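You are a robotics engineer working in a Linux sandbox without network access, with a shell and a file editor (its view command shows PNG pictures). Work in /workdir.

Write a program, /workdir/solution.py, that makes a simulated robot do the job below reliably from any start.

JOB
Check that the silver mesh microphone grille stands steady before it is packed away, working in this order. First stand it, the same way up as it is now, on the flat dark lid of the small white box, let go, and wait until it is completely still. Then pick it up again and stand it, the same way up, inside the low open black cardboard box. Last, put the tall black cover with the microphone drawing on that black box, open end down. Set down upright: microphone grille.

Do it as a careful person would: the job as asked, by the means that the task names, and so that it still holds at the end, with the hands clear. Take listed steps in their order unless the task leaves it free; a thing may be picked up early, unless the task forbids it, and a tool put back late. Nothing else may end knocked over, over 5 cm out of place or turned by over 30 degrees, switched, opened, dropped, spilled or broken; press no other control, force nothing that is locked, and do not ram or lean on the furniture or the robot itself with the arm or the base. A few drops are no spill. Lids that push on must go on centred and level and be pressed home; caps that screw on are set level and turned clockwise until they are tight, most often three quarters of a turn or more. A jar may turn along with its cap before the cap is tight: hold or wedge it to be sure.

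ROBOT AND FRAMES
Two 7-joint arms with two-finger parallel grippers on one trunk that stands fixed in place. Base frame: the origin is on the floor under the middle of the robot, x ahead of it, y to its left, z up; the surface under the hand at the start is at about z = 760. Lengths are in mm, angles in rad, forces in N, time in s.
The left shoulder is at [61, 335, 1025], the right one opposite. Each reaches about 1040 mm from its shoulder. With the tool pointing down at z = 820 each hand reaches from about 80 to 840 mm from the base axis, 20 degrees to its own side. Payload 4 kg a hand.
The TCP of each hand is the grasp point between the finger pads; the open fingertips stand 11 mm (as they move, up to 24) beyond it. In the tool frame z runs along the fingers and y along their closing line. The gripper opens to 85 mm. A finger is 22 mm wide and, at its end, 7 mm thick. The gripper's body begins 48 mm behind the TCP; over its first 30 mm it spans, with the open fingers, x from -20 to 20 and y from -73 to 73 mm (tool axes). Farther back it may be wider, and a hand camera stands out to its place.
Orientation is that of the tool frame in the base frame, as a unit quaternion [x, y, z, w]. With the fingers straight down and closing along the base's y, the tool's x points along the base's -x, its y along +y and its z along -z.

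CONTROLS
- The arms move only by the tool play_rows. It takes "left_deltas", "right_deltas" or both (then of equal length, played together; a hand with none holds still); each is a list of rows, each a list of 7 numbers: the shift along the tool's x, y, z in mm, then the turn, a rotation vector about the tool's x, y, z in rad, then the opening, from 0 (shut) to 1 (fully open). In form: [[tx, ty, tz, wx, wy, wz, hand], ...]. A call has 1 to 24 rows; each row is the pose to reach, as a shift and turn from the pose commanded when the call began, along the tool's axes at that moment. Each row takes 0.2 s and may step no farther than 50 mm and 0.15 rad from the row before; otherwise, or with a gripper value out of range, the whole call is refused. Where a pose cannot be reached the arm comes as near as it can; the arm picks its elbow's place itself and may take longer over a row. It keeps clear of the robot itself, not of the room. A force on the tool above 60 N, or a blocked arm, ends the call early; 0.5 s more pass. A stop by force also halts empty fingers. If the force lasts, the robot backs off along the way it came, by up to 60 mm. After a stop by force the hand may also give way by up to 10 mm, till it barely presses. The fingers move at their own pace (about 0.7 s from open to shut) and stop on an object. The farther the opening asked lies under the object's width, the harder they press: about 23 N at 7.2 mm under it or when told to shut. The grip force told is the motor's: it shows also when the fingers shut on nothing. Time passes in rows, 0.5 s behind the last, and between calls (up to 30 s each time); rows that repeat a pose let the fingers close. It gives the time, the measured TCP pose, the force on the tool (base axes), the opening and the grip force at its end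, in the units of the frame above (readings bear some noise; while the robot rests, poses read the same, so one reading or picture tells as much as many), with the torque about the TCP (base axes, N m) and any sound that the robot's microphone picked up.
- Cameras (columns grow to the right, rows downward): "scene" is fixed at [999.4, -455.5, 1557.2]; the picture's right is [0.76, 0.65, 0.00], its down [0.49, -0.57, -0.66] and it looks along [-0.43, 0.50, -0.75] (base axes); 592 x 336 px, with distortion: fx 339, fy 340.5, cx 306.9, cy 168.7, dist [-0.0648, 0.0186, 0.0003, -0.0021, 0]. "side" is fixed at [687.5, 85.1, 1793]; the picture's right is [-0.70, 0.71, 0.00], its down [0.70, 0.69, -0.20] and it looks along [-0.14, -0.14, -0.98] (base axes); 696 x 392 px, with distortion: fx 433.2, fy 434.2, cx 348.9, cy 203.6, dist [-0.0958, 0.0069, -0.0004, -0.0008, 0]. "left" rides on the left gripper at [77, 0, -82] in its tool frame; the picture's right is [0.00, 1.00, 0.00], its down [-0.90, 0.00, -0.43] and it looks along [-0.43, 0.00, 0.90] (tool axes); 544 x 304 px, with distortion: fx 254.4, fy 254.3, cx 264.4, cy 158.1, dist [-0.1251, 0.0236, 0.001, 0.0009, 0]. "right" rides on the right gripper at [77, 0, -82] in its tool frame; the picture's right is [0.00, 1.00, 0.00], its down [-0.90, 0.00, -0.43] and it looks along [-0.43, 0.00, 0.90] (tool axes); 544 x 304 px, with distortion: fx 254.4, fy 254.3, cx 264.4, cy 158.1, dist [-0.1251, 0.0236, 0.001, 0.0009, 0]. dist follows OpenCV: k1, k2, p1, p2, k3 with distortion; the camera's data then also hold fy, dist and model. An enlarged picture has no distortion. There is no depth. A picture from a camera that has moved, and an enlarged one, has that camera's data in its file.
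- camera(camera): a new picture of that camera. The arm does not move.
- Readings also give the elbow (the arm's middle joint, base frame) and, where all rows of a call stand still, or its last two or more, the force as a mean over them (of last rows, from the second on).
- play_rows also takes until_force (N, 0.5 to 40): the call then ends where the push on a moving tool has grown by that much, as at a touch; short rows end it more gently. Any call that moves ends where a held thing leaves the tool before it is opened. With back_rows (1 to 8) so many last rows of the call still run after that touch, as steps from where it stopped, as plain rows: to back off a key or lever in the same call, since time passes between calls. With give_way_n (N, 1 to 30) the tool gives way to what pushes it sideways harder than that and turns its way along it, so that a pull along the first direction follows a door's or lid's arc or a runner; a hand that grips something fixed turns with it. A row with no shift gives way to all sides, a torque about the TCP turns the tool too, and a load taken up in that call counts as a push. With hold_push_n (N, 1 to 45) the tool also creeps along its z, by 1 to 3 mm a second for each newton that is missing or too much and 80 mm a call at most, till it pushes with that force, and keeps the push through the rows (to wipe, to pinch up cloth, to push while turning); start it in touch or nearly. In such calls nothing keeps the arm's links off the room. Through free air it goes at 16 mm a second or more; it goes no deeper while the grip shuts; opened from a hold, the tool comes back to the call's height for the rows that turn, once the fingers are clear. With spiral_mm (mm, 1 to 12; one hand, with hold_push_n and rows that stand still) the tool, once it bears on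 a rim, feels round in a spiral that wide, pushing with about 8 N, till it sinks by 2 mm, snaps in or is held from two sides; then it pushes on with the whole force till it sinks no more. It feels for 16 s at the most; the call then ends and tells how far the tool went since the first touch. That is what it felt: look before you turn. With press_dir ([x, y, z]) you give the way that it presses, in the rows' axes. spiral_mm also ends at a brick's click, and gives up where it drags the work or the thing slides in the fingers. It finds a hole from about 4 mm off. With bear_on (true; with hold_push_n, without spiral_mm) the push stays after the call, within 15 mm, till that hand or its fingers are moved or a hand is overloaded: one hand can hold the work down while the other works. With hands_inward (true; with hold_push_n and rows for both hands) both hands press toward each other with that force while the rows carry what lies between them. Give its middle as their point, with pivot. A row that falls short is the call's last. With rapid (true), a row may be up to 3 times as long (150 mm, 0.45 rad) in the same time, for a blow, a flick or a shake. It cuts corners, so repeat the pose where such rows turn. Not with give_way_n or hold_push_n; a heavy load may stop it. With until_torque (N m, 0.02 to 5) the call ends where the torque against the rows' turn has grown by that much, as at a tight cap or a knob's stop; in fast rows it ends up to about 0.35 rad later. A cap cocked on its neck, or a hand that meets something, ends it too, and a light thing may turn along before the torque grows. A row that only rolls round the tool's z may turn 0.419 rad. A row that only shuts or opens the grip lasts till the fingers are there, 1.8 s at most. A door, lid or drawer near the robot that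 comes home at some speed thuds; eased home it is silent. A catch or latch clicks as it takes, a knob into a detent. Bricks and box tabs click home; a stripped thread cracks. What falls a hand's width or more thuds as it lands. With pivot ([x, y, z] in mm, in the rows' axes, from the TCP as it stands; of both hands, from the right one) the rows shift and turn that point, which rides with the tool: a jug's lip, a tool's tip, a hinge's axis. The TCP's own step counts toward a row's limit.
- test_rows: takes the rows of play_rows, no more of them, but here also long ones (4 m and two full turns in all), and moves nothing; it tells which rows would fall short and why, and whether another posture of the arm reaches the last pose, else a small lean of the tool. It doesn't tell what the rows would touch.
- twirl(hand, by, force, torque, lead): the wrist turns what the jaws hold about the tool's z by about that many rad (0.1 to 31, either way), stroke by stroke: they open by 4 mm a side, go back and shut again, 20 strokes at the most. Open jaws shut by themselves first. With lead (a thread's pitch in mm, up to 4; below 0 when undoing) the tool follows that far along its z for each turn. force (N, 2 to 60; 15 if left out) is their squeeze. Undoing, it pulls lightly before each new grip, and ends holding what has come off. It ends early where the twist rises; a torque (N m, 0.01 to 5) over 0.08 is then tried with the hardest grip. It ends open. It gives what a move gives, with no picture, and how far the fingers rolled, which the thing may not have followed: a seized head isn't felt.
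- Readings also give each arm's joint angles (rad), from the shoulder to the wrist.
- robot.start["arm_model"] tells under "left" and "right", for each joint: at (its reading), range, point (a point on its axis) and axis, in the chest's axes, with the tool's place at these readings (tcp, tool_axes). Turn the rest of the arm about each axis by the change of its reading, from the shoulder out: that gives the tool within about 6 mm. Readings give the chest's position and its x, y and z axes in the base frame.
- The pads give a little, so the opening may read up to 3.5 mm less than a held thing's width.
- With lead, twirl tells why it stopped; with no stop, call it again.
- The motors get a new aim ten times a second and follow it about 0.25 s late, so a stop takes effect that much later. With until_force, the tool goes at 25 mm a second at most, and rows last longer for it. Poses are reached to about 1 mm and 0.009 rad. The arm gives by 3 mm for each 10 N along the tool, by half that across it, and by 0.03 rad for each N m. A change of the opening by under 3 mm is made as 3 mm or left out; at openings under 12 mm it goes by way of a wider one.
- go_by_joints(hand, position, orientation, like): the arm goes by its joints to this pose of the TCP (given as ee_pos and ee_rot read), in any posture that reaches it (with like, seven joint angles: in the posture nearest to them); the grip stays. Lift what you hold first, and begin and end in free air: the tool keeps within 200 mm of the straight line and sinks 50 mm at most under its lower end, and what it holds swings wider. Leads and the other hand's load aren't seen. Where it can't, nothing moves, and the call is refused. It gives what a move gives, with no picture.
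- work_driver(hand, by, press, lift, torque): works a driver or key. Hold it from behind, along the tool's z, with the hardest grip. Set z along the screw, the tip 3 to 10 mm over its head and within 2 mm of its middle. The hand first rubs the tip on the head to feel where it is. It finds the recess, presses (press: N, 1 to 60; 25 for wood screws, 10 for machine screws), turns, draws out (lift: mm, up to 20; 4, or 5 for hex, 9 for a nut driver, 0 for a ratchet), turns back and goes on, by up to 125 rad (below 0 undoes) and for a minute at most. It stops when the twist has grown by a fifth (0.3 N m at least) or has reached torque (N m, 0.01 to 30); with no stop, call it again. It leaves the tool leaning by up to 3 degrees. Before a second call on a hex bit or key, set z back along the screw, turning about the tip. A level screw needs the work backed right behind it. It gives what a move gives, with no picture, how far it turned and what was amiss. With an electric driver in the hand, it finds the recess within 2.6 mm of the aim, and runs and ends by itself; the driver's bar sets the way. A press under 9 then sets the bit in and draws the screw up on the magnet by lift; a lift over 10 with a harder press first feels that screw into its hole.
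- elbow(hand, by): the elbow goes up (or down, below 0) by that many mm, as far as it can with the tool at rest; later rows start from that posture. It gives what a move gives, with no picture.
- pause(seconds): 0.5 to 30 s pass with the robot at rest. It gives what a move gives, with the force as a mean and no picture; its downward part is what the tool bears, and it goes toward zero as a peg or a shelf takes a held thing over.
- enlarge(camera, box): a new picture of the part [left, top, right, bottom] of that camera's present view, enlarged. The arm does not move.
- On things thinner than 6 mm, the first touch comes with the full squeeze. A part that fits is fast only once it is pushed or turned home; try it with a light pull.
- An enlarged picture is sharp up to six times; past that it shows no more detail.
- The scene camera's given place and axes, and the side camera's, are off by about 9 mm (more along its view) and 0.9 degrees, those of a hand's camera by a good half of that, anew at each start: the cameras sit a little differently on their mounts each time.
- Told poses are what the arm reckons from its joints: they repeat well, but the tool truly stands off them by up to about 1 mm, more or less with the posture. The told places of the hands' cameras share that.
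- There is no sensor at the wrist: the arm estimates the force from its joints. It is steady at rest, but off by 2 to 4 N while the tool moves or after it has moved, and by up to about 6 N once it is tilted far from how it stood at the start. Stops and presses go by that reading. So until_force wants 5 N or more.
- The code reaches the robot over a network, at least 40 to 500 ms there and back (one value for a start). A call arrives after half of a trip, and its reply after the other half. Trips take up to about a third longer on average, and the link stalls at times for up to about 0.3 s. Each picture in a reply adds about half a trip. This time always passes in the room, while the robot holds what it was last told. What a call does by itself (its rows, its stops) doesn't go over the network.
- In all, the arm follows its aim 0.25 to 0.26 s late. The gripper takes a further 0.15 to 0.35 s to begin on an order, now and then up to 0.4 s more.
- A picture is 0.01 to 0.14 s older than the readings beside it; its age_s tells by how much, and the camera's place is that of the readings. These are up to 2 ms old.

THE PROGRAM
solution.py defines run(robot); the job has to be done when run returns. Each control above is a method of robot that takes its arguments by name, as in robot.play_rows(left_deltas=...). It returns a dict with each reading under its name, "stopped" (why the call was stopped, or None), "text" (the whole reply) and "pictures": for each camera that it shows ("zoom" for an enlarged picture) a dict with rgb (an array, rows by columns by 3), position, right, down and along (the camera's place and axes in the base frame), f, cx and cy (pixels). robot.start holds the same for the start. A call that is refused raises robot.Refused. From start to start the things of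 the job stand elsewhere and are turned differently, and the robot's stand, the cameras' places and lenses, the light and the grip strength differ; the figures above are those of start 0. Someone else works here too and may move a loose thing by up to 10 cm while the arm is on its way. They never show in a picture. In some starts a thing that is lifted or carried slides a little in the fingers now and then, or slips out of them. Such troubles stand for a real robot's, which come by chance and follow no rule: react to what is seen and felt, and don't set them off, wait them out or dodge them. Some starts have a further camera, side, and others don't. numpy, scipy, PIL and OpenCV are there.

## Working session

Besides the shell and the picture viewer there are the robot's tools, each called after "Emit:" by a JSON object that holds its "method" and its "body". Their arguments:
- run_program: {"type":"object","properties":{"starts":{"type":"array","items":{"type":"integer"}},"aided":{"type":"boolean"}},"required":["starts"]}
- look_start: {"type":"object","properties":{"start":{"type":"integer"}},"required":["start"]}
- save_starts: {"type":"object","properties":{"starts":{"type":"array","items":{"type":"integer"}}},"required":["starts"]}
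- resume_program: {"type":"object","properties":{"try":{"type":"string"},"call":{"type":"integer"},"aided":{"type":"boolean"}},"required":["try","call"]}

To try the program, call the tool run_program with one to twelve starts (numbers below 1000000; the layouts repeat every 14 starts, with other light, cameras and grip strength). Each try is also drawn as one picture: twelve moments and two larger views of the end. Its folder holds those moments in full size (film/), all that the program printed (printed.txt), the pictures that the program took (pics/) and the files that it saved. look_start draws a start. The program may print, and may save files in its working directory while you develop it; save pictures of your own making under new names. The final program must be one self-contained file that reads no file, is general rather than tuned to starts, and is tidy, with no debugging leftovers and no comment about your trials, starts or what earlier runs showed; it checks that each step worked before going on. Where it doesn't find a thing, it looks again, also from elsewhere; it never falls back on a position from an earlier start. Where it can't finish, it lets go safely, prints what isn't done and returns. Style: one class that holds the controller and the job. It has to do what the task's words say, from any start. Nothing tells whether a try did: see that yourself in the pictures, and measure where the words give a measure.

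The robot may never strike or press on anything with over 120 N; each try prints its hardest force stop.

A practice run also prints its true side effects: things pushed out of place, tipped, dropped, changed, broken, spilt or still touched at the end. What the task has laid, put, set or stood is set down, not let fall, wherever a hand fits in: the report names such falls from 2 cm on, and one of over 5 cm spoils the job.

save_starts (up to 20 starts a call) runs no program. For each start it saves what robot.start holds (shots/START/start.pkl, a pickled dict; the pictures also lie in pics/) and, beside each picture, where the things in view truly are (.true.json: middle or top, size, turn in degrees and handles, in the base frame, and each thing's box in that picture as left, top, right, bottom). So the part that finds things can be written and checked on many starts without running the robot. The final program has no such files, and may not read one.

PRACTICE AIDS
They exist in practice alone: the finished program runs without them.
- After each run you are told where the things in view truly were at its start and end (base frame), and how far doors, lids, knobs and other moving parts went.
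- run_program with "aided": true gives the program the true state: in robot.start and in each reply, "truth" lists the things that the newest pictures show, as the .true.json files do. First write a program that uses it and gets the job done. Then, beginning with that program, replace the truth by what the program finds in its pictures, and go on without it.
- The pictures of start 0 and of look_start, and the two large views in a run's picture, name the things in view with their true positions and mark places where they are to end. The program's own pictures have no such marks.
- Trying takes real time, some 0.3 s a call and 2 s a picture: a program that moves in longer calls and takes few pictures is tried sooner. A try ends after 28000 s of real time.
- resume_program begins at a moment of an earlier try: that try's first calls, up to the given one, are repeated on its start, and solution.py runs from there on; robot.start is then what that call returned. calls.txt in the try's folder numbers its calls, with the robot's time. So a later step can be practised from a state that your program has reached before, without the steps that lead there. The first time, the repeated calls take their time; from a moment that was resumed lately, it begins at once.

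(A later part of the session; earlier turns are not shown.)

```bash
cd /workdir && cat src/c_vision.py
```

```text
# ---------------------------------------------------------------- seeing

SHARP = 0.5


def lens_of(picture):
    return np.array([[picture['f'], 0, picture['cx']], [0, picture.get('fy', picture['f']), picture['cy']], [0, 0, 1]])


def make_view(picture, mount_error, desk_tint=None):
    """A picture without distortion, in log colours, with its camera's told and true pose."""
    colours = np.log(picture['rgb'].astype(np.float32) + 12)
    lens = lens_of(picture)
    if 'dist' in picture:
        taken, margin = lens, np.array([48, 28])
        lens = taken + np.pad(margin[:, None], ((0, 1), (2, 0)))
        size = tuple(int(n) for n in colours.shape[1::-1] + 2 * margin)
        maps = cv2.initUndistortRectifyMap(taken, np.array(picture['dist']), None, lens, size, cv2.CV_32FC1)
        colours = sample(colours, maps)
    camera = pose(picture['position'])
    camera[:3, :3] = np.column_stack([picture['right'], picture['down'], picture['along']])
    brightness, tint = (colours @ BRIGHTNESS_AND_TINT).T
    desk_tone = np.array([np.nanpercentile(brightness, 75), np.nanmedian(tint) if desk_tint is None else desk_tint])
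    return SimpleNamespace(colours=colours, lens=lens, told=camera, camera=camera @ mount_error,
                           desk_tone=desk_tone, blurred={})


def blank_fingers(view, tool, opening):
    half, tip = opening / 2, 11 + 13 * np.sqrt(1 - min(opening / 85, 1))
    pad = (half, tip + 2), (half + 10, tip + 2), (half, -20), (half + 16, -20)
    link = (half + 22, tip - 32), (half, tip - 40), (75, -55), (half / 2, -55)
    for side in (-1, 1):
        for outline, width in ((pad, 13), (link, 22)):
            blank(view, apply(tool, [(x, side * y, z) for x in (-width, width) for y, z in outline]))


def blank(view, points):
    """Leaves out of a view whatever the hull of these points hides."""
    hull = cv2.convexHull(np.clip(project(view, points), -2e4, 2e4).astype(np.int32))
    hidden = cv2.fillConvexPoly(np.zeros(view.colours.shape[:2], np.uint8), hull, 1)
    view.colours[hidden > 0] = np.nan


def project(view, points):
    seen = apply(inverse(view.camera), points) @ view.lens.T
    return seen[..., :2] / np.maximum(seen[..., 2:], 1)


def project_all(view, poses, points):
    """Columns and rows (2 x points x poses) at which a thing's points show, for many poses."""
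    matrices = (view.lens @ inverse(view.camera)[:3] @ poses).transpose(1, 2, 0).astype(np.float32)
    seen = np.c_[points, np.ones(len(points))].astype(np.float32) @ matrices
    return seen[:2] / np.maximum(seen[2], 1)


def faces_camera(view, poses, points, facing):
    cameras = np.einsum('nji,nj->in', poses[:, :3, :3], place(view.camera) - place(poses))
    return facing @ cameras > np.sum(facing * points, 1, keepdims=True)


def sample(image, pixels):
    """The colours at these columns and rows; NaN outside the picture."""
    return cv2.remap(image, pixels[0], pixels[1], cv2.INTER_LINEAR, borderValue=(np.nan,) * 3)


def blurred(view, sigma):
    if sigma not in view.blurred:
        valid = np.isfinite(view.colours).astype(np.float32)
        total, weight = (cv2.GaussianBlur(a, (0, 0), sigma) for a in (np.nan_to_num(view.colours), valid))
        view.blurred[sigma] = total / np.where(valid > 0, weight, np.nan)
    return view.blurred[sigma]


def clarity(thing, poses, view, blur):
    """How clear (0 to 1) each edge piece is at each pose; NaN where it cannot be seen."""
    distance = np.linalg.norm(place(poses).mean(0) + thing.size[2] * UP - place(view.camera))
    gap = 2 ** (round(2 * np.log2(max(blur * view.lens[0, 0] / distance, 0.7))) / 2)
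    pieces, count = thing.edges.shape[:2]
    pixels = project_all(view, poses, thing.edges.reshape(-1, 3))
    dx, dy = pixels[:, count - 1::count] - pixels[:, ::count]
    across = np.repeat(np.stack([dy, -dx]) * (gap / (np.hypot(dx, dy) + 1e-6)), count, 1)
    image = blurred(view, 0.7 * gap)
    steps = (sample(image, pixels + across) - sample(image, pixels - across)).reshape(pieces, count, -1, 3)
    size = lambda colour: np.sqrt(np.einsum('...i,...i', colour, colour))
    step = steps.mean(1)
    strength, scatter = size(step), size(steps - step[:, None]).mean(1)
    shows = faces_camera(view, poses, thing.edges[:, count // 2], thing.edge_facing)
    if thing is GRILLE:  # circles seen nearly edge-on would match any straight line
        sight = place(view.camera) - place(poses) - thing.size[2] * poses[:, :3, 2]
        shows &= np.sum(sight * poses[:, :3, 2], 1) > 0.35 * np.linalg.norm(sight, axis=1)
    return np.where(shows, strength / (strength + scatter + 0.1), np.nan)


def off_tone(thing, poses, view):
    """How far (0 to 1) each spot is from its tone at each pose; NaN where it cannot be seen."""
    tone = sample(blurred(view, 2.0), project_all(view, poses, thing.spots)) @ BRIGHTNESS_AND_TINT - view.desk_tone
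    miss = np.maximum(thing.tones[:, None, :2] - tone, tone - thing.tones[:, None, 2:]) * (4, 50)
    shows = faces_camera(view, poses, thing.spots, thing.spot_facing)
    return np.where(shows, np.clip(np.maximum(miss[..., 0], miss[..., 1]), 0, 1), np.nan)


def total(measure, poses, views):
    parts = np.array_split(poses, 1 + len(poses) // 500)
    return sum(np.concatenate([np.nansum(measure(part, view), 0) for part in parts]) for view in views)


def edge_merit(thing, poses, views, blur=SHARP, by_chance=0.3):
    return total(lambda part, view: clarity(thing, part, view, blur) - by_chance, poses, views)


def tone_merit(thing, poses, views):
    if not len(thing.spots):
        return np.zeros(len(poses))
    return total(lambda part, view: 0.25 - off_tone(thing, part, view), poses, views)


def varied(thing, at, changes):
    """Poses changed by (three shifts, three turns) in the thing's own axes, about the middle of its top."""
    top = pose(thing.size[2] * UP)
    return at @ top @ pose(changes[..., :3], changes[..., 3:]) @ inverse(top)


def refine(thing, guess, views, freedom):
    """The pose near a guess that fits best; freedom is by how much it may be varied."""
    random = np.random.default_rng(0)
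    best, scatter = np.zeros(6), np.diag(np.square(freedom, dtype=float))
    count = 70 * np.count_nonzero(freedom)
    for blur in np.r_[np.geomspace(max(freedom[0] / 2, SHARP), SHARP, 6), [SHARP] * 4]:
        changes = random.multivariate_normal(best, scatter, count)
        elite = changes[np.argsort(-edge_merit(thing, varied(thing, guess, changes), views, blur))[:count // 10]]
        best, scatter = elite.mean(0), 0.3 * scatter + 0.7 * np.cov(elite.T)
    return varied(thing, guess, best)


def refine_widely(thing, guess, views, freedom, factor):
    """Like refine, but a clearly better fit up to factor times as far off wins."""
    changes = np.random.default_rng(0).normal(size=(6000, 6)) * freedom * factor
    poses = varied(thing, guess, changes)
    rivals = poses[np.argsort(-edge_merit(thing, poses, views[:1], thing.size[1] / 45))[:5]]
    fits = np.array([refine(thing, start, views, freedom) for start in (guess, *rivals)])
    merits = edge_merit(thing, fits, views)
    return fits[np.argmax(merits)] if merits.max() > 1.2 * merits[0] else fits[0]


def may_rest(thing, poses):
    """Tells which poses are about upright, and on the desk or on one of the boxes."""
    lowest = place(poses)[:, 2] + (0 if thing.round else (poses[:, 2, :3] @ thing.corners.T).min(1))
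    return (lowest > DESK - 8) & (lowest < DESK + 65) & (poses[:, 2, 2] > 0.77)


def refine_grille(at, view):
    """The grille's pose at any height and modest lean, if that fits clearly better than the given."""
    def merit(poses, blur=SHARP):
        return np.where(may_rest(GRILLE, poses), edge_merit(GRILLE, poses, [view], blur), -np.inf)

    random = np.random.default_rng(0)
    sight = apply(at, GRILLE.size[2] * UP) - place(view.camera)
    spread = np.array([3, 3, 6, 14, 14, 0])
    poses = varied(GRILLE, at, random.normal(size=(15000, 6)) * spread * (1, 1, 0, 1, 1, 1))
    poses = shifted(poses, np.outer(random.uniform(-0.3, 0.3, len(poses)), sight))
    fits = np.array([refine(GRILLE, start, [view], spread / 3) for start in poses[np.argsort(-merit(poses, 1))[:8]]])
    best = refine(GRILLE, fits[np.argmax(merit(fits))], [view], spread / 9)
    if merit(best[None])[0] < 1.2 * merit(at[None])[0] or match(GRILLE, best, view)[1] < GRILLE.least_clarity + 0.1:
        return at
    best = straightened(GRILLE, best, 7)
    return best if apart(best, at) > 5 or lean_of(best) > 1 else at


def fallen(thing, near, views):
    """A thing's pose, standing or leaning on others, about where it was lost."""
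    random = np.random.default_rng(0)
    spread, nudge, by_chance = (((25, 25, 25, 16, 16, 0), np.array([0.5, 0.5, 0.5, 1, 1, 0]), 0.45) if thing.round else
                                ((55, 55, 25, 6, 14, 16), np.array([1, 1, 1, 0.6, 0.6, 0.6]), 0.3))
    poses = varied(thing, near, random.normal(size=(100000, 6)) * spread)
    for scale, kept in ((6, 800), (4, 400), (3, 100), (2, 40)):
        poses = poses[may_rest(thing, poses)]
        best = poses[np.argsort(-edge_merit(thing, poses, views, scale * nudge[0], by_chance))[:kept]]
        poses = varied(thing, best[:, None], random.normal(size=(8000 // kept, 6)) * scale * nudge).reshape(-1, 4, 4)
    return settled(straightened(thing, refine(thing, best[0], views, 2 * nudge), 7 if thing.round else 2.5), DESK)


def changed_places(before, after, count):
    """The places on the near part of the desk where views from the same lookouts differ most."""
    def seen(view):
        return sample(blurred(view, 1.0), np.moveaxis(project(view, grid), 2, 0).astype(np.float32)) - view.desk_tone[0]

    grid = np.dstack(np.meshgrid(np.arange(180, 720, 2), np.arange(-330, 480, 2), DESK + BAND))
    gaps = np.array([np.abs(seen(a) - seen(b)).mean(2) for a, b in zip(before, after)])
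    change = cv2.GaussianBlur(np.nansum(gaps, 0) / (np.isfinite(gaps).sum(0) + 0.5), (0, 0), 6)
    for _ in range(count):
        spot = grid.reshape(-1, 3)[np.argmax(change)]
        change[np.linalg.norm(grid - spot, axis=2) < 45] = 0
        yield spot


def toppled(middle, reach, view):
    """The grille's pose on its side, with its middle within reach of a place, that fits a view from above best."""
    steps = np.arange(-reach, reach + 1, 2.5)
    grid = np.reshape(np.meshgrid(steps, steps, 0, np.arange(0, 360, 8)), (4, -1)).T
    poses = level(middle + grid[:, :3], grid[:, 3]) @ pose((-BAND, 0, 0), (0, 90, 0))
    likely = poses[np.argsort(-edge_merit(GRILLE_FROM_SIDE, poses, [view], 1.2))[:12]]
    fits = np.array([refine(GRILLE_FROM_SIDE, start, [view], (0, 1.5, 1.5, 4, 0, 0)) for start in likely])
    return fits[np.argmax(edge_merit(GRILLE_FROM_SIDE, fits, [view]))]


def lies(at):
    return lean_of(at) > 65


def straightened(thing, at, most_lean=90):
    """Upright, with the top where it is, unless it leans by more than that."""
    top = thing.size[2] * UP
    return level(apply(at, top) - top, heading_of(at)) if lean_of(at) < most_lean else at


def settled(at, *heights):
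    """An upright pose is put at whichever of these heights it nearly has."""
    gap = min((height - place(at)[2] for height in heights), key=abs)
    return shifted(at, gap * UP) if abs(gap) < 6 and lean_of(at) < 1 else at


def candidates(thing, views, centre, reach, count, heights=0):
    """The most promising upright poses within reach (x, y) of a centre and at such heights over it, best first."""
    step, by_chance = (3, 0.5) if thing.round else (6, 0.3)
    freedom = np.array([step / 2, step / 2, 0, 0, 0, 0 if thing.round else 5])
    headings = 0 if thing.round else np.arange(-90, 90, 10)
    grid = np.reshape(np.meshgrid(*(np.arange(-r, r + 1, step) for r in reach), heights, headings), (4, -1)).T
    poses = level(centre + grid[:, :3], grid[:, 3])
    scores = tone_merit(thing, poses, views)
    if len(thing.spots):
        likely = np.argsort(-scores)[:len(poses) // 10]
        poses, scores = poses[likely], scores[likely]
    scores += edge_merit(thing, poses, views, 0.55 * step, by_chance)
    nudges = np.unique(list(product((-1, 0, 1), repeat=6)) * freedom * 2 / 3, axis=0)
    poses = varied(thing, poses[np.argsort(-scores)[:400], None], nudges).reshape(-1, 4, 4)
    scores = tone_merit(thing, poses, views) + edge_merit(thing, poses, views, 0.2 * step, by_chance)
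    found = []
    for _ in range(count):
        best = poses[np.argmax(scores)]
        scores[np.linalg.norm(place(poses) - place(best), axis=1) < max(1.5 * step, reach[0] / 25)] = -np.inf
        found.append(refine(thing, best, views, freedom / 2))
    found = np.array(found)
    return found[np.argsort(-edge_merit(thing, found, views, SHARP, by_chance) - tone_merit(thing, found, views))]


def match(thing, at, view):
    """(share of the edges facing the camera that are in sight, their mean clarity, mean tone miss)."""
    edges = clarity(thing, at[None], view, SHARP)
    edges = edges[np.isfinite(edges)]
    facing = faces_camera(view, at[None], thing.edges[:, 2], thing.edge_facing).sum()
    tones = off_tone(thing, at[None], view) if len(thing.spots) else np.zeros(0)
    return (len(edges) / facing, edges.sum() / max(len(edges), 1),
            np.nansum(tones) / max(np.isfinite(tones).sum(), 1))


def recognised(thing, at, view, least_in_sight=0.4):
    in_sight, clear, miss = match(thing, at, view)
    return in_sight > least_in_sight and clear > thing.least_clarity + 0.25 * np.clip(miss - 0.3, 0, 0.4)


def shift_in_view(thing, a, b, view):
    """By how much, across the line of sight, a thing's top differs between two poses."""
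    top = thing.edges[thing.edges[..., 2] == thing.size[2]]
    pixels = np.linalg.norm(project(view, apply(a, top)) - project(view, apply(b, top)), axis=1)
    return np.max(pixels * np.linalg.norm(apply(a, top) - place(view.camera), axis=1)) / view.lens[0, 0]


def features(view):
    """Rays (camera axes) and descriptors of a view's distinctive points."""
    grey = view.colours.mean(2) - view.desk_tone[0]
    mask = cv2.erode(np.isfinite(grey).astype(np.uint8), np.ones((9, 9), np.uint8))
    image = np.clip(170 + 100 * np.nan_to_num(grey), 0, 255).astype(np.uint8)
    keys, marks = cv2.SIFT_create(1500, contrastThreshold=0.015, enable_precise_upscale=True).detectAndCompute(image, mask)
    rays = np.array([(*key.pt, 1) for key in keys]) @ inverse(view.lens).T
    return rays, np.sqrt(marks / marks.sum(1, keepdims=True))


def mount_error(views):
    """How the camera truly sits against its told pose: so that rays to the same points meet."""
    pairs = []
    for (a, (rays_a, marks_a)), (b, (rays_b, marks_b)) in combinations([(v.told, features(v)) for v in views], 2):
        same = [(m.queryIdx, m.trainIdx) for m, other in cv2.BFMatcher().knnMatch(marks_a, marks_b, k=2)
                if m.distance < 0.8 * other.distance]
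        if len(same) > 5 and apart(a, b) > 15:
            pairs.append((a, b, rays_a[np.array(same)[:, 0]], rays_b[np.array(same)[:, 1]]))

    def misses(x):
        error, result = pose(x[:3], x[3:]), []
        for a, b, rays_a, rays_b in pairs:
            a, b = a @ error, b @ error
            rays_a, rays_b = rays_a @ a[:3, :3].T, rays_b @ b[:3, :3].T
            plane_a, plane_b = (np.cross(place(b) - place(a), rays) for rays in (rays_a, rays_b))
            result.append(np.sum(plane_a * rays_b, 1) / np.sqrt(np.sum(plane_a ** 2 + plane_b ** 2, 1)))
        return np.concatenate(result) * views[0].lens[0, 0]

    x, likely = np.zeros(6), np.array([5, 5, 5, 0.6, 0.6, 0.6])
    for pixels in (4, 1.5, 0.5, 0.25):
        kept = np.abs(misses(x)) < 4 * pixels
        x = least_squares(lambda x: np.r_[misses(x)[kept], x / likely * pixels], x,
                          loss='cauchy', f_scale=pixels, x_scale=likely).x
    return pose(x[:3], x[3:])
```

```bash
cd /workdir && sed -n 1,360p src/d_robot.py | cat -n
```

```text
     1	
     2	
     3	# ---------------------------------------------------------------- the arm and its grasps
     4	
     5	SHOULDER = np.array([61.0, 335.0, 1025.0])
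     6	UPPER_ARM, FOREARM, HAND = 421.0, 314.0, 310.0
     7	FULLY_OPEN = 85.0
     8	CRUISE = 970.0
     9	LOW_CARRY = 35.0
    10	FAR_SIDE = 640.0
    11	TILTS = (55, 60, 50, 65, 45, 70)
    12	BOX_FLOOR = 4.0
    13	FALL_HEIGHTS = np.array([0, 17, 34, 51])
    14	SEAT_HEIGHT = {WHITE_BOX.name: WHITE_BOX.size[2], BLACK_BOX.name: BOX_FLOOR}
    15	DESK_MIDDLE, DESK_REACH = np.array([610.0, 20.0, DESK]), (450, 420)
    16	LOOKOUTS = (((420, 150, 1090), -110, 20), ((380, 20, 1080), -55, 35), ((370, 130, 1070), 15, 30),
    17	            ((640, -130, 1020), -5, 55), ((600, 40, 1040), -25, 52))
    18	HANGING_BY_CORNER = aimed((-61, 0, 130), 0, 107)
    19	HAND_SECTIONS = (0, 20, 42), (0, -20, 50), (0, -50, 70), (0, -80, 70), (0, -120, 45), (0, -170, 45), (90, -82, 25)
    20	HAND_OUTLINE = np.array([(x, y, z) for x, z, half in HAND_SECTIONS for y in (-half, 0, half)])
    21	
    22	
    23	def strain(tool):
    24	    """Zero where the left arm, elbow up, holds this tool pose with ease and safety; else roughly by how much not."""
    25	    wrist = apply(tool, (0, 0, -HAND))
    26	    span = np.linalg.norm(wrist - SHOULDER)
    27	    out = (wrist - SHOULDER) / span
    28	    raised = (UP - out * out[2]) / np.linalg.norm(out[:2])
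    29	    along = (UPPER_ARM ** 2 - FOREARM ** 2 + span ** 2) / (2 * span)
    30	    forearm = (span - along) * out - raised * np.sqrt(max(0, UPPER_ARM ** 2 - along ** 2))
    31	    bend = np.degrees(np.arccos(forearm @ tool[:3, 2] / np.linalg.norm(forearm)))
    32	    askew = abs(heading_of(tool) - bearing(tool)) if place(tool)[0] > FAR_SIDE + 80 else 0
    33	    wound = abs(heading_of(tool) + 60) if tool[2, 0] > 0 else 0
    34	    excess = (span - 715, 300 - span, 190 - wrist[0], 3 * (bend - 100), 3 * (wound - 95), 3 * (askew - 30))
    35	    return np.maximum(excess, 0).sum()
    36	
    37	
    38	def clearance(tool, thing, at):
    39	    """About how near the hand comes to a box."""
    40	    outside = np.abs(apply(inverse(at) @ tool, HAND_OUTLINE) - thing.size[2] / 2 * UP) - thing.size / 2 - 20 * UP
    41	    return np.linalg.norm(np.maximum(outside, 0), axis=1).min()
    42	
    43	
    44	def standoff(tool, back, up, right=0):
    45	    """A pose drawn back from another, along its level heading."""
    46	    return shifted(tool, apply(level((0, 0, 0), heading_of(tool)), (-back, -right, up)))
    47	
    48	
    49	def close_by(a, b):
    50	    return np.linalg.norm((place(a) - place(b))[:2]) < 170 and np.linalg.norm(turn_between(a, b)) < 30
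    51	
    52	
    53	def facing_away(at):
    54	    """The same box pose, with its x axis pointing away from the shoulder."""
    55	    return at if at[:3, 0] @ (place(at) - SHOULDER) > 0 else at @ level((0, 0, 0), 180)
    56	
    57	
    58	def bearing(at):
    59	    """The heading from the shoulder to a pose."""
    60	    dx, dy, _ = place(at) - SHOULDER
    61	    return np.degrees(np.arctan2(dy, dx))
    62	
    63	
    64	def band_grasp(tilt):
    65	    """The tool's pose, in the grille's frame, with the pads on its widest part."""
    66	    return aimed((0, 0, BAND - 1), 0, tilt) @ pose((0, 0, -8.7))
    67	
    68	
    69	def collar_grasp(tilt):
    70	    """The pads on the grille's collar, their lowest corners just under its lower edge."""
    71	    return aimed((1, 0, 45), 0, tilt) @ pose((11, 0, -23.7))
    72	
    73	
    74	def cover_grasp(tilt):
    75	    """The pads on the cover's sides, reaching over its near top edge."""
    76	    return aimed((-COVER.size[0] / 2, 0, COVER.size[2]), 0, tilt) @ pose((0, 0, 26))
    77	
    78	
    79	class GrillePacker:
    80	    """The controller and the job.  A step that goes wrong raises RuntimeError and is tried anew."""
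    81	
    82	    def __init__(self, robot):
    83	        self.robot = robot
    84	        self.state = dict(robot.start)
    85	        self.aim = {hand: self.tool(hand) for hand in ('left', 'right')}
    86	        self.opening = FULLY_OPEN
    87	        self.first_picture = robot.start['pictures']['left']
    88	        first_view = make_view(self.first_picture, pose())
    89	        blank_fingers(first_view, self.tool(), self.state['left_grip_width'])
    90	        self.mount = inverse(self.tool()) @ first_view.told
    91	        self.mount_error = pose()
    92	        self.desk_tint = first_view.desk_tone[1]
    93	        self.calibration_views = [first_view]
    94	        self.first_survey, self.overview = [], []
    95	        self.known = {}
    96	        self.unsettled = set()
    97	        self.load = None
    98	        self.troubles = RuntimeError, LookupError, ValueError, robot.Refused
    99	
   100	    # ------------------------------------------------------------ moving
   101	
   102	    def call(self, control, **arguments):
   103	        reply = getattr(self.robot, control)(**arguments)
   104	        self.state.update(reply)
   105	        return reply
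   106	
   107	    def tool(self, hand='left'):
   108	        return pose(self.state[hand + '_ee_pos'], np.degrees(Rotation.from_quat(self.state[hand + '_ee_rot']).as_rotvec()))
   109	
   110	    def rows(self, poses, hand='left'):
   111	        opening = self.opening / FULLY_OPEN if hand == 'left' else 1.0
   112	        aim = self.aim[hand]
   113	        return {hand + '_deltas': [np.r_[place(inverse(aim) @ p), np.radians(turn_between(aim, p)), opening].tolist()
   114	                                   for p in poses]}
   115	
   116	    def try_move(self, target, step=40, turn=7, hand='left', **options):
   117	        """Goes straight to a pose, so many mm and degrees a row at most; tells whether it got there."""
   118	        start = self.aim[hand]
   119	        count = int(np.ceil(max(apart(start, target) / step, np.linalg.norm(turn_between(start, target)) / turn, 1)))
   120	        way = [between(start, target, (i + 1) / count) for i in range(count)]
   121	        for first in range(0, count, 24):
   122	            leg = way[first:first + 24]
   123	            stopped = self.call('play_rows', **self.rows(leg, hand), **options)['stopped']
   124	            if not stopped and apart(self.tool(hand), leg[-1]) > 2.5:
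   125	                self.call('pause', seconds=1)
   126	            tool = self.tool(hand)
   127	            if stopped or apart(tool, leg[-1]) > 4 or np.linalg.norm(turn_between(tool, leg[-1])) > 2:
   128	                self.aim[hand] = tool
   129	                return False
   130	            self.aim[hand] = between(leg[-1], tool, 0.4)
   131	        return True
   132	
   133	    def move(self, target, **options):
   134	        if not self.try_move(target, **options) and (self.state['stopped'] or not self.try_move(target, **options)):
   135	            raise RuntimeError('the hand did not get through: %s' % (self.state['stopped'] or 'out of reach'))
   136	
   137	    def grip(self, opening):
   138	        self.opening = opening
   139	        self.call('play_rows', **self.rows([self.aim['left']]))
   140	        return self.state['left_grip_width']
   141	
   142	    def rise(self, height=CRUISE):
   143	        """Goes up to a height, and a little back where straight up is out of reach."""
   144	        aim = self.aim['left']
   145	        climb = height - place(aim)[2]
   146	        if climb > 2:
   147	            self.try_move(min((standoff(aim, back * climb, climb) for back in (0, 0.15, 0.3)), key=strain))
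   148	            if self.state['stopped']:
   149	                raise RuntimeError('the hand did not get up: %s' % self.state['stopped'])
   150	
   151	    def carry(self, target):
   152	        """Goes up, across and down to a pose; unless it is close by, over all that stands on the desk."""
   153	        start = self.aim['left']
   154	        if self.load and place(start)[0] < FAR_SIDE and place(start @ self.load.held)[2] < DESK + LOW_CARRY:
   155	            return self.carry_low(target)
   156	        height = max(place(start)[2], place(target)[2], 0 if close_by(start, target) else CRUISE)
   157	        self.rise(height)
   158	        step = self.load.pace if self.load else 30
   159	        self.move(shifted(target, (height - place(target)[2]) * UP), step=step, turn=6)
   160	        if place(target)[2] < height - 2:
   161	            self.move(target, step=step)
   162	
   163	    def carry_low(self, target):
   164	        """Carries a load low over the open desk and round the cover, rising to a pose on the last leg."""
   165	        def cost(via):
   166	            way = [between(a, b, part) for a, b in ((start, via), (via, target)) for part in np.arange(0.125, 1.1, 0.125)]
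   167	            crowding = sum(max(0, 40 - clearance(tool, COVER, self.known[COVER.name])) for tool in way)
   168	            return (apart(start, via) + 1.1 * apart(via, target) + 5 * max(map(strain, way))
   169	                    + 10 * crowding * (self.load.thing is not COVER))
   170	
   171	        def through(x, y, turn):
   172	            at = level((x, y, place(start)[2]), turn)
   173	            midway = between(start, target, apart(start, at) / (apart(start, at) + apart(at, target)))
   174	            return at @ shifted(midway, -place(midway))
   175	
   176	        self.rise(place(self.holding(pose((DESK + LOW_CARRY) * UP)))[2])
   177	        start = self.aim['left']
   178	        via = min((through(*option) for option in product(range(320, 561, 40), range(-200, 226, 25), (0, -25))), key=cost)
   179	        for goal in (via, target):
   180	            self.move(goal, step=self.load.pace, turn=6)
   181	
   182	    def swing(self, target):
   183	        """Takes the empty hand to a pose, the arm ending with elbow up and wrist unwound."""
   184	        if strain(target) > 25:
   185	            raise RuntimeError('the place is out of safe reach')
   186	        if close_by(self.aim['left'], target):
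   187	            return self.carry(target)
   188	        self.withdraw()
   189	        over = standoff(target, max(place(target)[0] - FAR_SIDE, 0), max(CRUISE + 20 - place(target)[2], 0))
   190	        like = [-np.radians(bearing(over @ pose((0, 0, -HAND)))), 0.6, 0, 1.7, 0, 0, 0]
   191	        try:
   192	            self.call('go_by_joints', hand='left', position=place(over).tolist(), like=like,
   193	                      orientation=Rotation.from_matrix(over[:3, :3]).as_quat().tolist())
   194	            self.aim['left'] = self.tool()
   195	        except self.robot.Refused:
   196	            self.move(over)
   197	        if apart(self.aim['left'], target) > 3:
   198	            self.move(target)
   199	
   200	    def withdraw(self):
   201	        """Takes the hand up, and back from the crowded far side of the desk."""
   202	        self.rise()
   203	        x, _, z = place(self.aim['left'])
   204	        if x > FAR_SIDE + 20:
   205	            self.move(shifted(self.aim['left'], (FAR_SIDE - x, 0.4 * (x - FAR_SIDE), max(CRUISE + 20 - z, 0))))
   206	
   207	    # ------------------------------------------------------------ looking
   208	
   209	    def look(self, points=None, at_load=False):
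   210	        """A view from the hand, enlarged round the given points; fingers and load are left out, unless looked at."""
   211	        width, height = self.first_picture['rgb'].shape[1::-1]
   212	        half = np.array([width, height]) / 2
   213	        zoom = 1
   214	        if points is not None:
   215	            points = apply(inverse(self.tool() @ self.mount @ self.mount_error), points)
   216	            pixels = cv2.projectPoints(points, np.zeros(3), np.zeros(3), lens_of(self.first_picture),
   217	                                       np.array(self.first_picture['dist']))[0][:, 0]
   218	            zoom = np.clip(np.min(2 * half / (np.ptp(pixels, axis=0) * 1.15 + 10)), 1, 6)
   219	        if zoom < 1.3:
   220	            picture = self.call('camera', camera='left')['pictures']['left']
   221	        else:
   222	            middle = np.clip((pixels.min(0) + pixels.max(0)) / 2, half / zoom, 2 * half - half / zoom)
   223	            box = [int(n) for n in (*(middle - half / zoom), *(middle + half / zoom))]
   224	            picture = self.call('enlarge', camera='left', box=box)['pictures']['zoom']
   225	        view = make_view(picture, self.mount_error, self.desk_tint)
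   226	        if not at_load:
   227	            blank_fingers(view, self.tool(), self.state['left_grip_width'])
   228	            if self.load:
   229	                blank(view, apply(self.tool() @ self.load.held, self.load.thing.edges.reshape(-1, 3) * 1.04))
   230	        return view
   231	
   232	    def calibrate(self, views):
   233	        self.calibration_views += views
   234	        self.mount_error = mount_error(self.calibration_views)
   235	        for view in self.calibration_views:
   236	            view.camera = view.told @ self.mount_error
   237	
   238	    def survey(self, sidestep=0):
   239	        self.overview = [] if self.known or sidestep else self.calibration_views[:1]
   240	        self.grip(FULLY_OPEN)
   241	        views = []
   242	        for position, heading, tilt in LOOKOUTS:
   243	            self.swing(aimed(np.add(position, (0, sidestep, 0)), heading, tilt))
   244	            views.append(self.look())
   245	        self.overview += views
   246	        self.first_survey = self.first_survey or views
   247	        self.calibrate(views if len(self.calibration_views) < 12 else [])
   248	
   249	    def examine(self, thing, guess):
   250	        """Measures a thing in a close view of where it is thought to be; its pose, or None."""
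   251	        view = self.look(apply(guess, thing.corners))
   252	        found = refine_widely(thing, guess, [view], np.array([1.5, 1.5, 0, 0, 0, 0 if thing.round else 1.5]), 4)
   253	        found = refine_grille(found, view) if thing is GRILLE else found
   254	        if not recognised(thing, found, view):
   255	            return None
   256	        self.known[thing.name] = found
   257	        return found
   258	
   259	    def spot(self, thing, guess, reach=120):
   260	        """Looks from where the hand is for a thing within reach of a guess; its pose, or None."""
   261	        if lean_of(guess) > 1:
   262	            return self.examine(thing, guess)
   263	        for candidate in candidates(thing, [self.look()], place(guess), (reach, reach), 6)[:3]:
   264	            turn = (heading_of(candidate) - heading_of(guess) + 90) % 180 - 90
   265	            found = self.examine(thing, level(place(candidate), heading_of(guess) + (0 if thing.round else turn)))
   266	            if found is not None:
   267	                return found
   268	        return None
   269	
   270	    def search(self, thing):
   271	        """Looks the whole desk over, from ever other places, until the thing is recognised."""
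   272	        for sidestep in (0, 60, -60):
   273	            if sidestep or not self.overview:
   274	                self.survey(sidestep)
   275	            found = self.search_changes() if thing is GRILLE and thing.name in self.known and not sidestep else None
   276	            if found is not None:
   277	                return found
   278	            heights = FALL_HEIGHTS if thing is GRILLE and (sidestep or thing.name in self.unsettled) else 0
   279	            for guess in candidates(thing, self.overview, DESK_MIDDLE, DESK_REACH, 8, heights)[:4]:
   280	                view = max(self.overview[-len(LOOKOUTS):], key=lambda v: edge_merit(thing, guess[None], [v])[0])
   281	                self.swing(view.told @ inverse(self.mount))
   282	                found = self.spot(thing, guess, 18)
   283	                if found is not None:
   284	                    return found
   285	        raise LookupError('the %s was not found' % thing.name)
   286	
   287	    def search_changes(self):
   288	        """Looks down on the places that have changed for the grille, standing or on its side; its pose, or None."""
   289	        best, clearest = None, 0
   290	        for middle in changed_places(self.first_survey, self.overview[-len(LOOKOUTS):], 3):
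   291	            over = min((aimed((*middle[:2], CRUISE), heading, 25) for heading in range(-150, 30, 15)), key=strain)
   292	            if strain(over) > 25:
   293	                continue
   294	            self.swing(over)
   295	            view = self.look(middle + 70 * COMPASS)
   296	            standing = self.examine(GRILLE, candidates(GRILLE, [view], middle - BAND * UP, (36, 36), 3)[0])
   297	            if standing is not None:
   298	                return standing
   299	            middle = apply(toppled(middle, 35, view), BAND * UP)
   300	            view = self.look(middle + 42 * COMPASS)
   301	            lying = toppled(middle, 7.5, view)
   302	            clear = match(GRILLE_FROM_SIDE, lying, view)[1]
   303	            if recognised(GRILLE_FROM_SIDE, lying, view) and clear > clearest:
   304	                best, clearest = lying, clear
   305	        return best
   306	
   307	    def find(self, thing, viewpoint):
   308	        """Goes to viewpoint(the thing's pose) and measures the thing from there."""
   309	        guess = self.known[thing.name]
   310	        if thing.name in self.unsettled or lies(guess):
   311	            self.survey()
   312	            guess = fallen(thing, straightened(thing, guess), self.overview)
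   313	        for _ in range(4):
   314	            guess = self.search(thing) if guess is None else guess
   315	            if lies(guess):
   316	                return guess
   317	            self.swing(viewpoint(guess))
   318	            found = self.spot(thing, guess)
   319	            if found is None:
   320	                self.overview = []
   321	            elif apart(found, guess) < 15:
   322	                return found
   323	            guess = found
   324	        raise RuntimeError('the %s does not stay in sight' % thing.name)
   325	
   326	    def fit_load(self, thing, guess):
   327	        """Close views of a thing in the fingers, and the pose that fits them best."""
   328	        views = [self.look(apply(guess, part), at_load=True) for part in (thing.corners, *thing.details)]
   329	        freedom = np.array([1.5, 0.7, 1.5, 0, 2, 0 if thing.round else 0.5])
   330	        found = refine_widely(thing, guess, views, freedom, (3, 1, 3, 1, 4, 1))
   331	        _, clear, miss = match(thing, found, views[0])
   332	        if clear < 0.9 * thing.least_clarity or miss > 0.7:
   333	            raise RuntimeError('the %s does not show in the fingers' % thing.name)
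   334	        return views, refine(thing, found, views, freedom / 2)
   335	
   336	    def still_holds(self):
   337	        return abs(self.state['left_grip_width'] - self.load.width) < 6 and self.state['left_grasp_force'] > 1.5
   338	
   339	    def check_load(self):
   340	        """Tells where the load is, allowing for any slide in the fingers since it was taken."""
   341	        load = self.load
   342	        for _ in range(2):
   343	            if not self.still_holds():
   344	                raise RuntimeError('the %s slipped out' % load.thing.name)
   345	            guess = self.tool() @ load.held @ load.fit_bias
   346	            views, found = self.fit_load(load.thing, guess)
   347	            if shift_in_view(load.thing, guess, found, views[0]) < (1.1 if load.thing.round else 1.5):
   348	                break
   349	            load.held = inverse(self.tool()) @ found @ inverse(load.fit_bias)
   350	        return self.tool() @ load.held
   351	
   352	    # ------------------------------------------------------------ picking and placing
   353	
   354	    def take(self, thing, at, grasp, opening, width, squeeze, release, pace):
   355	        """Picks up the thing standing at a pose, looking again at each stage of the way down."""
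   356	        self.grip(opening)
   357	        for back, up in ((10, 50), (0, 0), (0, 0)):
   358	            self.move(standoff(at @ grasp, back, up), step=30 if up else 10, **({} if up else {'until_force': 10}))
   359	            before, at = at, self.examine(thing, at)
   360	            if at is None or apart(at, before) > 12:
```

```bash
cd /workdir && awk 'NR>360 {printf "%4d %s\n", NR, $0}' src/d_robot.py
```

```text
 361                 raise RuntimeError('the %s has moved' % thing.name)
 362             if not up and apart(at, before) < 2:
 363                 break
 364         if abs(self.grip(width - squeeze) - width) > 2.5 or self.state['left_grasp_force'] < 2:
 365             raise RuntimeError('the %s is not gripped' % thing.name)
 366         at = shifted(at, -place(inverse(self.tool()) @ at)[1] * self.tool()[:3, 1])
 367         views, fit = self.fit_load(thing, at)
 368         at = refine(thing, at, views, (1.5, 0.7, 0, 0, 0, 0 if thing.round else 0.5))
 369         self.load = SimpleNamespace(thing=thing, held=inverse(self.tool()) @ at, fit_bias=inverse(at) @ fit,
 370                                     width=width, origin=at, grasp=self.tool(), release=release, pace=pace)
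 371         self.move(shifted(self.tool(), 11 * UP), step=6)
 372         if place(self.check_load())[2] < place(at)[2] + 4:
 373             raise RuntimeError('the %s did not come up' % thing.name)
 374 
 375     def holding(self, at):
 376         """The tool pose that puts the load at a pose."""
 377         return at @ inverse(self.load.held)
 378 
 379     def glance(self, box, goal, back, up, right):
 380         """Measures a box anew, from a place where the load does not hide it."""
 381         self.carry(standoff(self.holding(goal), back, up, right))
 382         self.check_load()
 383         at = self.spot(box, self.known[box.name])
 384         if at is None:
 385             raise RuntimeError('the %s is gone from its place' % box.name)
 386         return at
 387 
 388     def still_there(self, box):
 389         """Tells whether what shows of a box beside the load is where it was."""
 390         at = self.known[box.name]
 391         view = self.look(apply(at, box.corners))
 392         seen = refine(box, at, [view], (1.5, 1.5, 0, 0, 0, 0.7))
 393         return recognised(box, seen, view, 0.12) and apart(seen, at) < 3
 394 
 395     def confirm(self, box, goal_on, height):
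 396         """The grille's goal on a box, once the box has been seen twice in the same place."""
 397         at = self.known[box.name]
 398         if apart(self.tool(), at) < 200 and self.still_there(box):
 399             return goal_on(at)
 400         for _ in range(4):
 401             self.carry(standoff(self.holding(goal_on(at)), 80, height))
 402             self.check_load()
 403             if self.still_there(box):
 404                 return goal_on(at)
 405             before, at = at, self.glance(box, goal_on(at), 130, height + 30, 110)
 406             if apart(at, before) < 3:
 407                 return goal_on(at)
 408         raise RuntimeError('the %s keeps moving' % box.name)
 409 
 410     def set_down(self, at, height):
 411         """Lowers the grille from some height over its place till it is felt to stand there, and lets go."""
 412         over = shifted(at, height * UP)
 413         for _ in range(3):
 414             self.carry(self.holding(over))
 415             if apart(self.check_load(), over) > 2.5:
 416                 self.move(self.holding(over), step=5, turn=2)
 417             if self.try_move(self.holding(shifted(at, 11 * UP)), step=10, turn=3, until_force=8):
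 418                 self.check_load()
 419                 if self.try_move(self.holding(shifted(at, -9 * UP)), step=2.5, turn=2, until_force=5):
 420                     continue
 421             felt = self.check_load()
 422             if abs(place(felt)[2] - place(at)[2]) < 5 and lean_of(felt) < 10:
 423                 return self.let_go(level(place(felt), heading_of(at)))
 424         raise RuntimeError('the grille did not come down on its place')
 425 
 426     def let_go(self, at):
 427         self.known[self.load.thing.name] = at
 428         self.grip(self.load.release)
 429         self.load = None
 430         self.move(shifted(self.aim['left'], 25 * UP), step=8)
 431 
 432     # ------------------------------------------------------------ the job
 433 
 434     def rests_at(self, box, grille):
 435         """Tells whether the grille is on the white box's lid, or on the black box's floor."""
 436         x, y, z = np.abs(apply(inverse(self.known[box.name]) @ grille, BAND * UP) - (SEAT_HEIGHT[box.name] + BAND) * UP)
 437         return x < box.size[0] / 2 - 15 and y < box.size[1] / 2 - 15 and z < 12
 438 
 439     def stands_at(self, box, grille):
 440         return grille is not None and self.rests_at(box, grille) and lean_of(grille) < 8
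 441 
 442     def plan_grille(self, at, grasp, goal):
 443         """The grille's pose, turned to the heading best for taking it to a goal, and the grasp."""
 444         def cost(option):
 445             heading, tilt = option
 446             tool = turned(at, heading) @ grasp(tilt)
 447             crowding = sum(max(0, 30 - clearance(tool, thing, self.known[thing.name])) for thing in in_the_way)
 448             strains = strain(tool) + strain(standoff(tool, 50, CRUISE - place(tool)[2])) + strain(goal @ grasp(tilt))
 449             return 5 * strains + 10 * crowding + abs(heading - heading_of(goal)) + 3 * abs(tilt - TILTS[0])
 450 
 451         boxes = WHITE_BOX, BLACK_BOX
 452         in_the_way = (COVER,) if any(self.rests_at(box, at) for box in boxes) else (COVER, *boxes)
 453         heading, tilt = min(product(heading_of(goal) + np.arange(-130, 70, 10), TILTS), key=cost)
 454         return turned(at, heading), grasp(tilt)
 455 
 456     def find_grille(self, goal):
 457         def viewpoint(at):
 458             tool = np.matmul(*self.plan_grille(straightened(GRILLE, at), band_grasp, goal))
 459             return standoff(tool, 50, CRUISE - 15 - place(tool)[2])
 460 
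 461         at = self.find(GRILLE, viewpoint)
 462         if self.rests_at(BLACK_BOX, at) and lean_of(at) > 1:
 463             self.tip_upright(at, goal)
 464             at = self.find(GRILLE, viewpoint)
 465         return settled(at, DESK + BOX_FLOOR * self.rests_at(BLACK_BOX, at), DESK + WHITE_BOX.size[2])
 466 
 467     def tip_upright(self, at, goal):
 468         """Rights a grille that leans on a wall of the black box, with the shut fingertips in its collar."""
 469         top = straightened(GRILLE, at)
 470         dipped = standoff(np.matmul(*self.plan_grille(top, collar_grasp, goal)), -2, 7)
 471         push = (apply(at, BAND * UP) - place(top)) * (1.2, 1.2, 0) + (DESK + BOX_FLOOR - place(top)[2]) * UP
 472         self.grip(0)
 473         self.carry(shifted(dipped, 25 * UP))
 474         for target in (dipped, shifted(dipped, push)):
 475             self.try_move(target, step=3, until_force=6)
 476         self.move(shifted(self.aim['left'], 25 * UP), step=8)
 477         self.grip(FULLY_OPEN)
 478         self.find_box(BLACK_BOX)
 479         self.unsettled.add(GRILLE.name)
 480 
 481     def take_grille(self, at, goal, by_collar):
 482         """Takes the grille by its widest part, or by its collar, which leaves the fingers above the black box."""
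 483         if by_collar:
 484             self.take(GRILLE, *self.plan_grille(at, collar_grasp, goal), 48, width=31.4, squeeze=4, release=38.4, pace=5)
 485         elif lies(at):
 486             self.take_toppled(at)
 487         else:
 488             self.take_by_band(*self.plan_grille(at, band_grasp, goal))
 489         self.unsettled.discard(GRILLE.name)
 490 
 491     def take_by_band(self, at, grasp, thing=GRILLE):
 492         self.take(thing, at, grasp, 66, width=47.4, squeeze=4, release=64.4, pace=28)
 493 
 494     def take_toppled(self, at):
 495         """Takes a lying grille as if it stood, the hand leaning back over it, and unwinds the wrist."""
 496         def room(grasp):
 497             return clearance(at @ grasp, COVER, self.known[COVER.name])
 498 
 499         grasp = min(map(band_grasp, (65, 70, 60)), key=lambda grasp: strain(at @ grasp) + max(0, 20 - room(grasp)))
 500         if room(grasp) < 5:
 501             raise RuntimeError('the toppled grille lies too near the cover')
 502         self.swing(shifted(at @ grasp, 100 * UP))
 503         self.take_by_band(at, grasp, TOPPLED_GRILLE)
 504         self.rise()
 505         self.move(aimed((480, 100, CRUISE), heading_of(self.tool()) + np.degrees(self.state['left_joint angles'][6]), 25))
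 506 
 507     def find_box(self, box):
 508         return self.find(box, lambda at: standoff(aimed(place(at), bearing(at), TILTS[0]), 100, 180))
 509 
 510     def stand_on_lid(self):
 511         def on_lid(box):
 512             return level(place(box) + WHITE_BOX.size[2] * UP, bearing(box))
 513 
 514         goal = on_lid(self.find_box(WHITE_BOX))
 515         self.calibrate([self.look()])
 516         self.find_cover()
 517         at = self.find_grille(goal)
 518         self.take_grille(at, goal, by_collar=self.rests_at(BLACK_BOX, at))
 519         self.set_down(self.confirm(WHITE_BOX, on_lid, 35), 25)
 520         self.move(standoff(self.aim['left'], 40, 40), step=20)
 521         self.wait_till_still(self.known[GRILLE.name])
 522 
 523     def wait_till_still(self, goal):
 524         before = None
 525         for _ in range(8):
 526             self.call('pause', seconds=2)
 527             now = self.spot(GRILLE, goal, 36)
 528             if not self.stands_at(WHITE_BOX, now):
 529                 break
 530             if before is not None and apart(before, now) < 0.4:
 531                 return
 532             before = now
 533         raise RuntimeError('the grille does not stand still on the lid')
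 534 
 535     def stand_in_box(self):
 536         def in_box(box):
 537             return facing_away(box) @ pose((-15, 0, BOX_FLOOR))
 538 
 539         goal = in_box(self.find_box(BLACK_BOX))
 540         at = self.find_grille(goal)
 541         inside = self.rests_at(BLACK_BOX, at)
 542         if not inside and not self.stands_at(WHITE_BOX, at):
 543             self.stand_on_lid()
 544             at = self.find_grille(goal)
 545         self.take_grille(at, goal, by_collar=True)
 546         goal = in_box(self.known[BLACK_BOX.name]) if inside else self.confirm(BLACK_BOX, in_box, 60)
 547         self.set_down(goal, max(place(self.tool() @ self.load.held)[2] - place(goal)[2], 12))
 548         self.grip(FULLY_OPEN)
 549         self.find_box(BLACK_BOX)
 550         self.calibrate([self.look()])
 551         if not self.stands_at(BLACK_BOX, self.spot(GRILLE, self.known[GRILLE.name], 36)):
 552             raise RuntimeError('the grille does not stand in the black box')
 553 
 554     def plan_cover(self, at, box):
 555         """The cover's pose, turned to the end best for taking it to the box, and the grasp."""
 556         def cost(option):
 557             grasp = cover_grasp(option[1])
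 558             tool = option[0] @ grasp
 559             strains = strain(tool) + strain(standoff(tool, 20, 120)) + strain(shifted(box @ grasp, 70 * UP))
 560             return strains + abs(option[1] - TILTS[0])
 561 
 562         at, tilt = min(product((at, at @ level((0, 0, 0), 180)), TILTS), key=cost)
 563         return at, cover_grasp(tilt)
 564 
 565     def find_cover(self):
 566         box = facing_away(self.known[BLACK_BOX.name])
 567         at = self.find(COVER, lambda at: standoff(np.matmul(*self.plan_cover(at, box)), 20, 120))
 568         return self.plan_cover(at, box)
 569 
 570     def covered(self):
 571         """Tells whether the cover stands level and all the way down where the black box is."""
 572         box = facing_away(self.known[BLACK_BOX.name])
 573         seat = box @ pose(BOX_FLOOR * UP)
 574         self.swing(standoff(seat @ cover_grasp(TILTS[0]), 50, 95))
 575         view = self.look(apply(seat, COVER.corners))
 576         cover = refine_widely(COVER, seat, [view], np.array([3, 2, 2, 1, 1, 1.5]), 2)
 577         top = apply(inverse(seat) @ cover, COVER.size[2] * UP) - COVER.size[2] * UP
 578         open_box = refine(BLACK_BOX, box, [view], (4, 4, 0, 0, 0, 2))
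 579         still_open = match(BLACK_BOX, open_box, view)[1] > match(COVER, cover, view)[1] - 0.15
 580         return (recognised(COVER, cover, view) and not still_open
 581                 and np.all(np.abs(top) < (15, 12, 6)) and lean_of(cover) < 5)
 582 
 583     def cover_box(self):
 584         if COVER.name not in self.unsettled:
 585             self.find_box(BLACK_BOX)
 586         elif apart(self.known[COVER.name], self.known[BLACK_BOX.name]) < 60 and self.covered():
 587             return
 588         box = facing_away(self.known[BLACK_BOX.name])
 589         self.take(COVER, *self.find_cover(), FULLY_OPEN, width=70.2, squeeze=2.7, release=FULLY_OPEN, pace=22)
 590         for tries in range(4):
 591             seen = self.glance(BLACK_BOX, box, 100, 100, 210)
 592             if tries or apart(seen, box) > 4:
 593                 box = facing_away(seen)
 594             self.carry(standoff(self.holding(box), 100, 100))
 595             self.check_load()
 596             self.move(self.holding(shifted(box, 72 * UP)), step=self.load.pace)
 597             if self.fit_cover(box):
 598                 break
 599             self.move(shifted(self.aim['left'], (place(box)[2] + 72 - place(self.check_load())[2]) * UP), step=8)
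 600         else:
 601             raise RuntimeError('the cover does not go over the box')
 602         self.unsettled.add(COVER.name)
 603         self.let_go(box)
 604         if not self.covered():
 605             raise RuntimeError('the cover does not sit on the box')
 606 
 607     def fit_cover(self, box):
 608         """Hooks the leaning cover over a corner of the box, levels it and slides it home; tells whether it went."""
 609         corner = np.array([-56, -31, 0.0])
 610 
 611         def at(x, y, z, roll=0, pitch=0):
 612             return self.holding(box @ pose(corner + (x, y, BLACK_BOX.size[2] + z), (roll, -pitch, 0)) @ pose(-corner))
 613 
 614         self.move(at(-4, -3, 9, 7, 4), step=8, turn=2)
 615         self.check_load()
 616         held = self.load.held
 617         for stage in ((-4, -3, -5, 7, 4), (3, -3, -5, 7, 4), (2.5, -3, -5, 7), (2.5, 3, -5, 7), (2.2, 2.4, -5), (2, 2, -16)):
 618             if not self.try_move(at(*stage), step=2.5, turn=1, until_force=7):
 619                 return False
 620         self.check_load()
 621         if apart(held, self.load.held) > 4:
 622             return False
 623         self.try_move(at(2, 2, BOX_FLOOR - BLACK_BOX.size[2] - 4), step=4, turn=1, until_force=6)
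 624         return place(self.check_load())[2] < DESK + BOX_FLOOR + 3
 625 
 626     def put_back(self):
 627         """Stands the load where it stood; one that has swung in the fingers is rolled upright over its far edge."""
 628         load = self.load
 629         try:
 630             self.check_load()
 631         except RuntimeError:
 632             if load.thing is COVER:
 633                 load.held = inverse(HANGING_BY_CORNER)
 634                 self.check_load()
 635         swing = turn_between(load.origin, load.grasp @ load.held)[1]
 636         edge = pose((load.thing.size[0] / 2, 0, 0))
 637         way = [self.holding(load.origin @ edge @ pose(turn=(0, lean, 0)) @ inverse(edge)) for lean in (*np.arange(swing, 0, -8), 0)]
 638         way = [shifted(load.grasp, place(tool) - place(load.grasp)) for tool in way]
 639         if np.linalg.norm((place(self.tool()) - place(way[0]))[:2]) > 15:
 640             self.carry(shifted(way[0], 60 * UP))
 641         for tool in way:
 642             self.try_move(shifted(tool, -2 * UP), step=5, turn=3, until_force=6)
 643         self.let_go(load.origin)
 644 
 645     def recover(self):
 646         """Puts back a load that is still held, or notes where it was lost, and takes the hand clear."""
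 647         self.call('pause', seconds=1)
 648         if self.load and self.still_holds():
 649             with suppress(RuntimeError):
 650                 self.put_back()
 651         if self.load:
 652             lost = self.tool() @ self.load.held
 653             self.known[self.load.thing.name] = level((*place(lost)[:2], DESK + FALL_HEIGHTS.mean()), heading_of(lost))
 654             self.unsettled.add(self.load.thing.name)
 655         self.load = None
 656         self.grip(max(self.opening, min(self.state['left_grip_width'] + 7, FULLY_OPEN)))
 657         self.try_move(shifted(self.aim['left'], 30 * UP), step=10)
 658         self.grip(FULLY_OPEN)
 659 
 660     def attempt(self, step):
 661         patience = 7
 662         while patience > 0:
 663             try:
 664                 step()
 665                 return True
 666             except self.troubles as trouble:
 667                 print('Setback:', trouble)
 668                 patience -= 3 if isinstance(trouble, LookupError) else 1
 669                 with suppress(*self.troubles):
 670                     self.recover()
 671         return False
 672 
 673     def prepare(self):
 674         self.move(aimed((420, -400, 1330), 160, -45), hand='right')
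 675         for thing in (WHITE_BOX, BLACK_BOX, COVER, GRILLE):
 676             if thing.name not in self.known:
 677                 self.search(thing)
 678 
 679     def run(self):
 680         steps = ((self.prepare, 'finding the things'),
 681                  (self.stand_on_lid, 'standing the grille on the white box'),
 682                  (self.stand_in_box, 'standing the grille in the black box'),
 683                  (self.cover_box, 'putting the cover on the black box'))
 684         for number, (step, _) in enumerate(steps):
 685             if not self.attempt(step):
 686                 print('Not done:', '; '.join(name for _, name in steps[number:]))
 687                 break
 688         else:
 689             print('Done: the grille stood steady and is packed under its cover.')
 690         with suppress(*self.troubles):
 691             self.withdraw()
 692 
 693 
 694 def run(robot):
 695     GrillePacker(robot).run()
```

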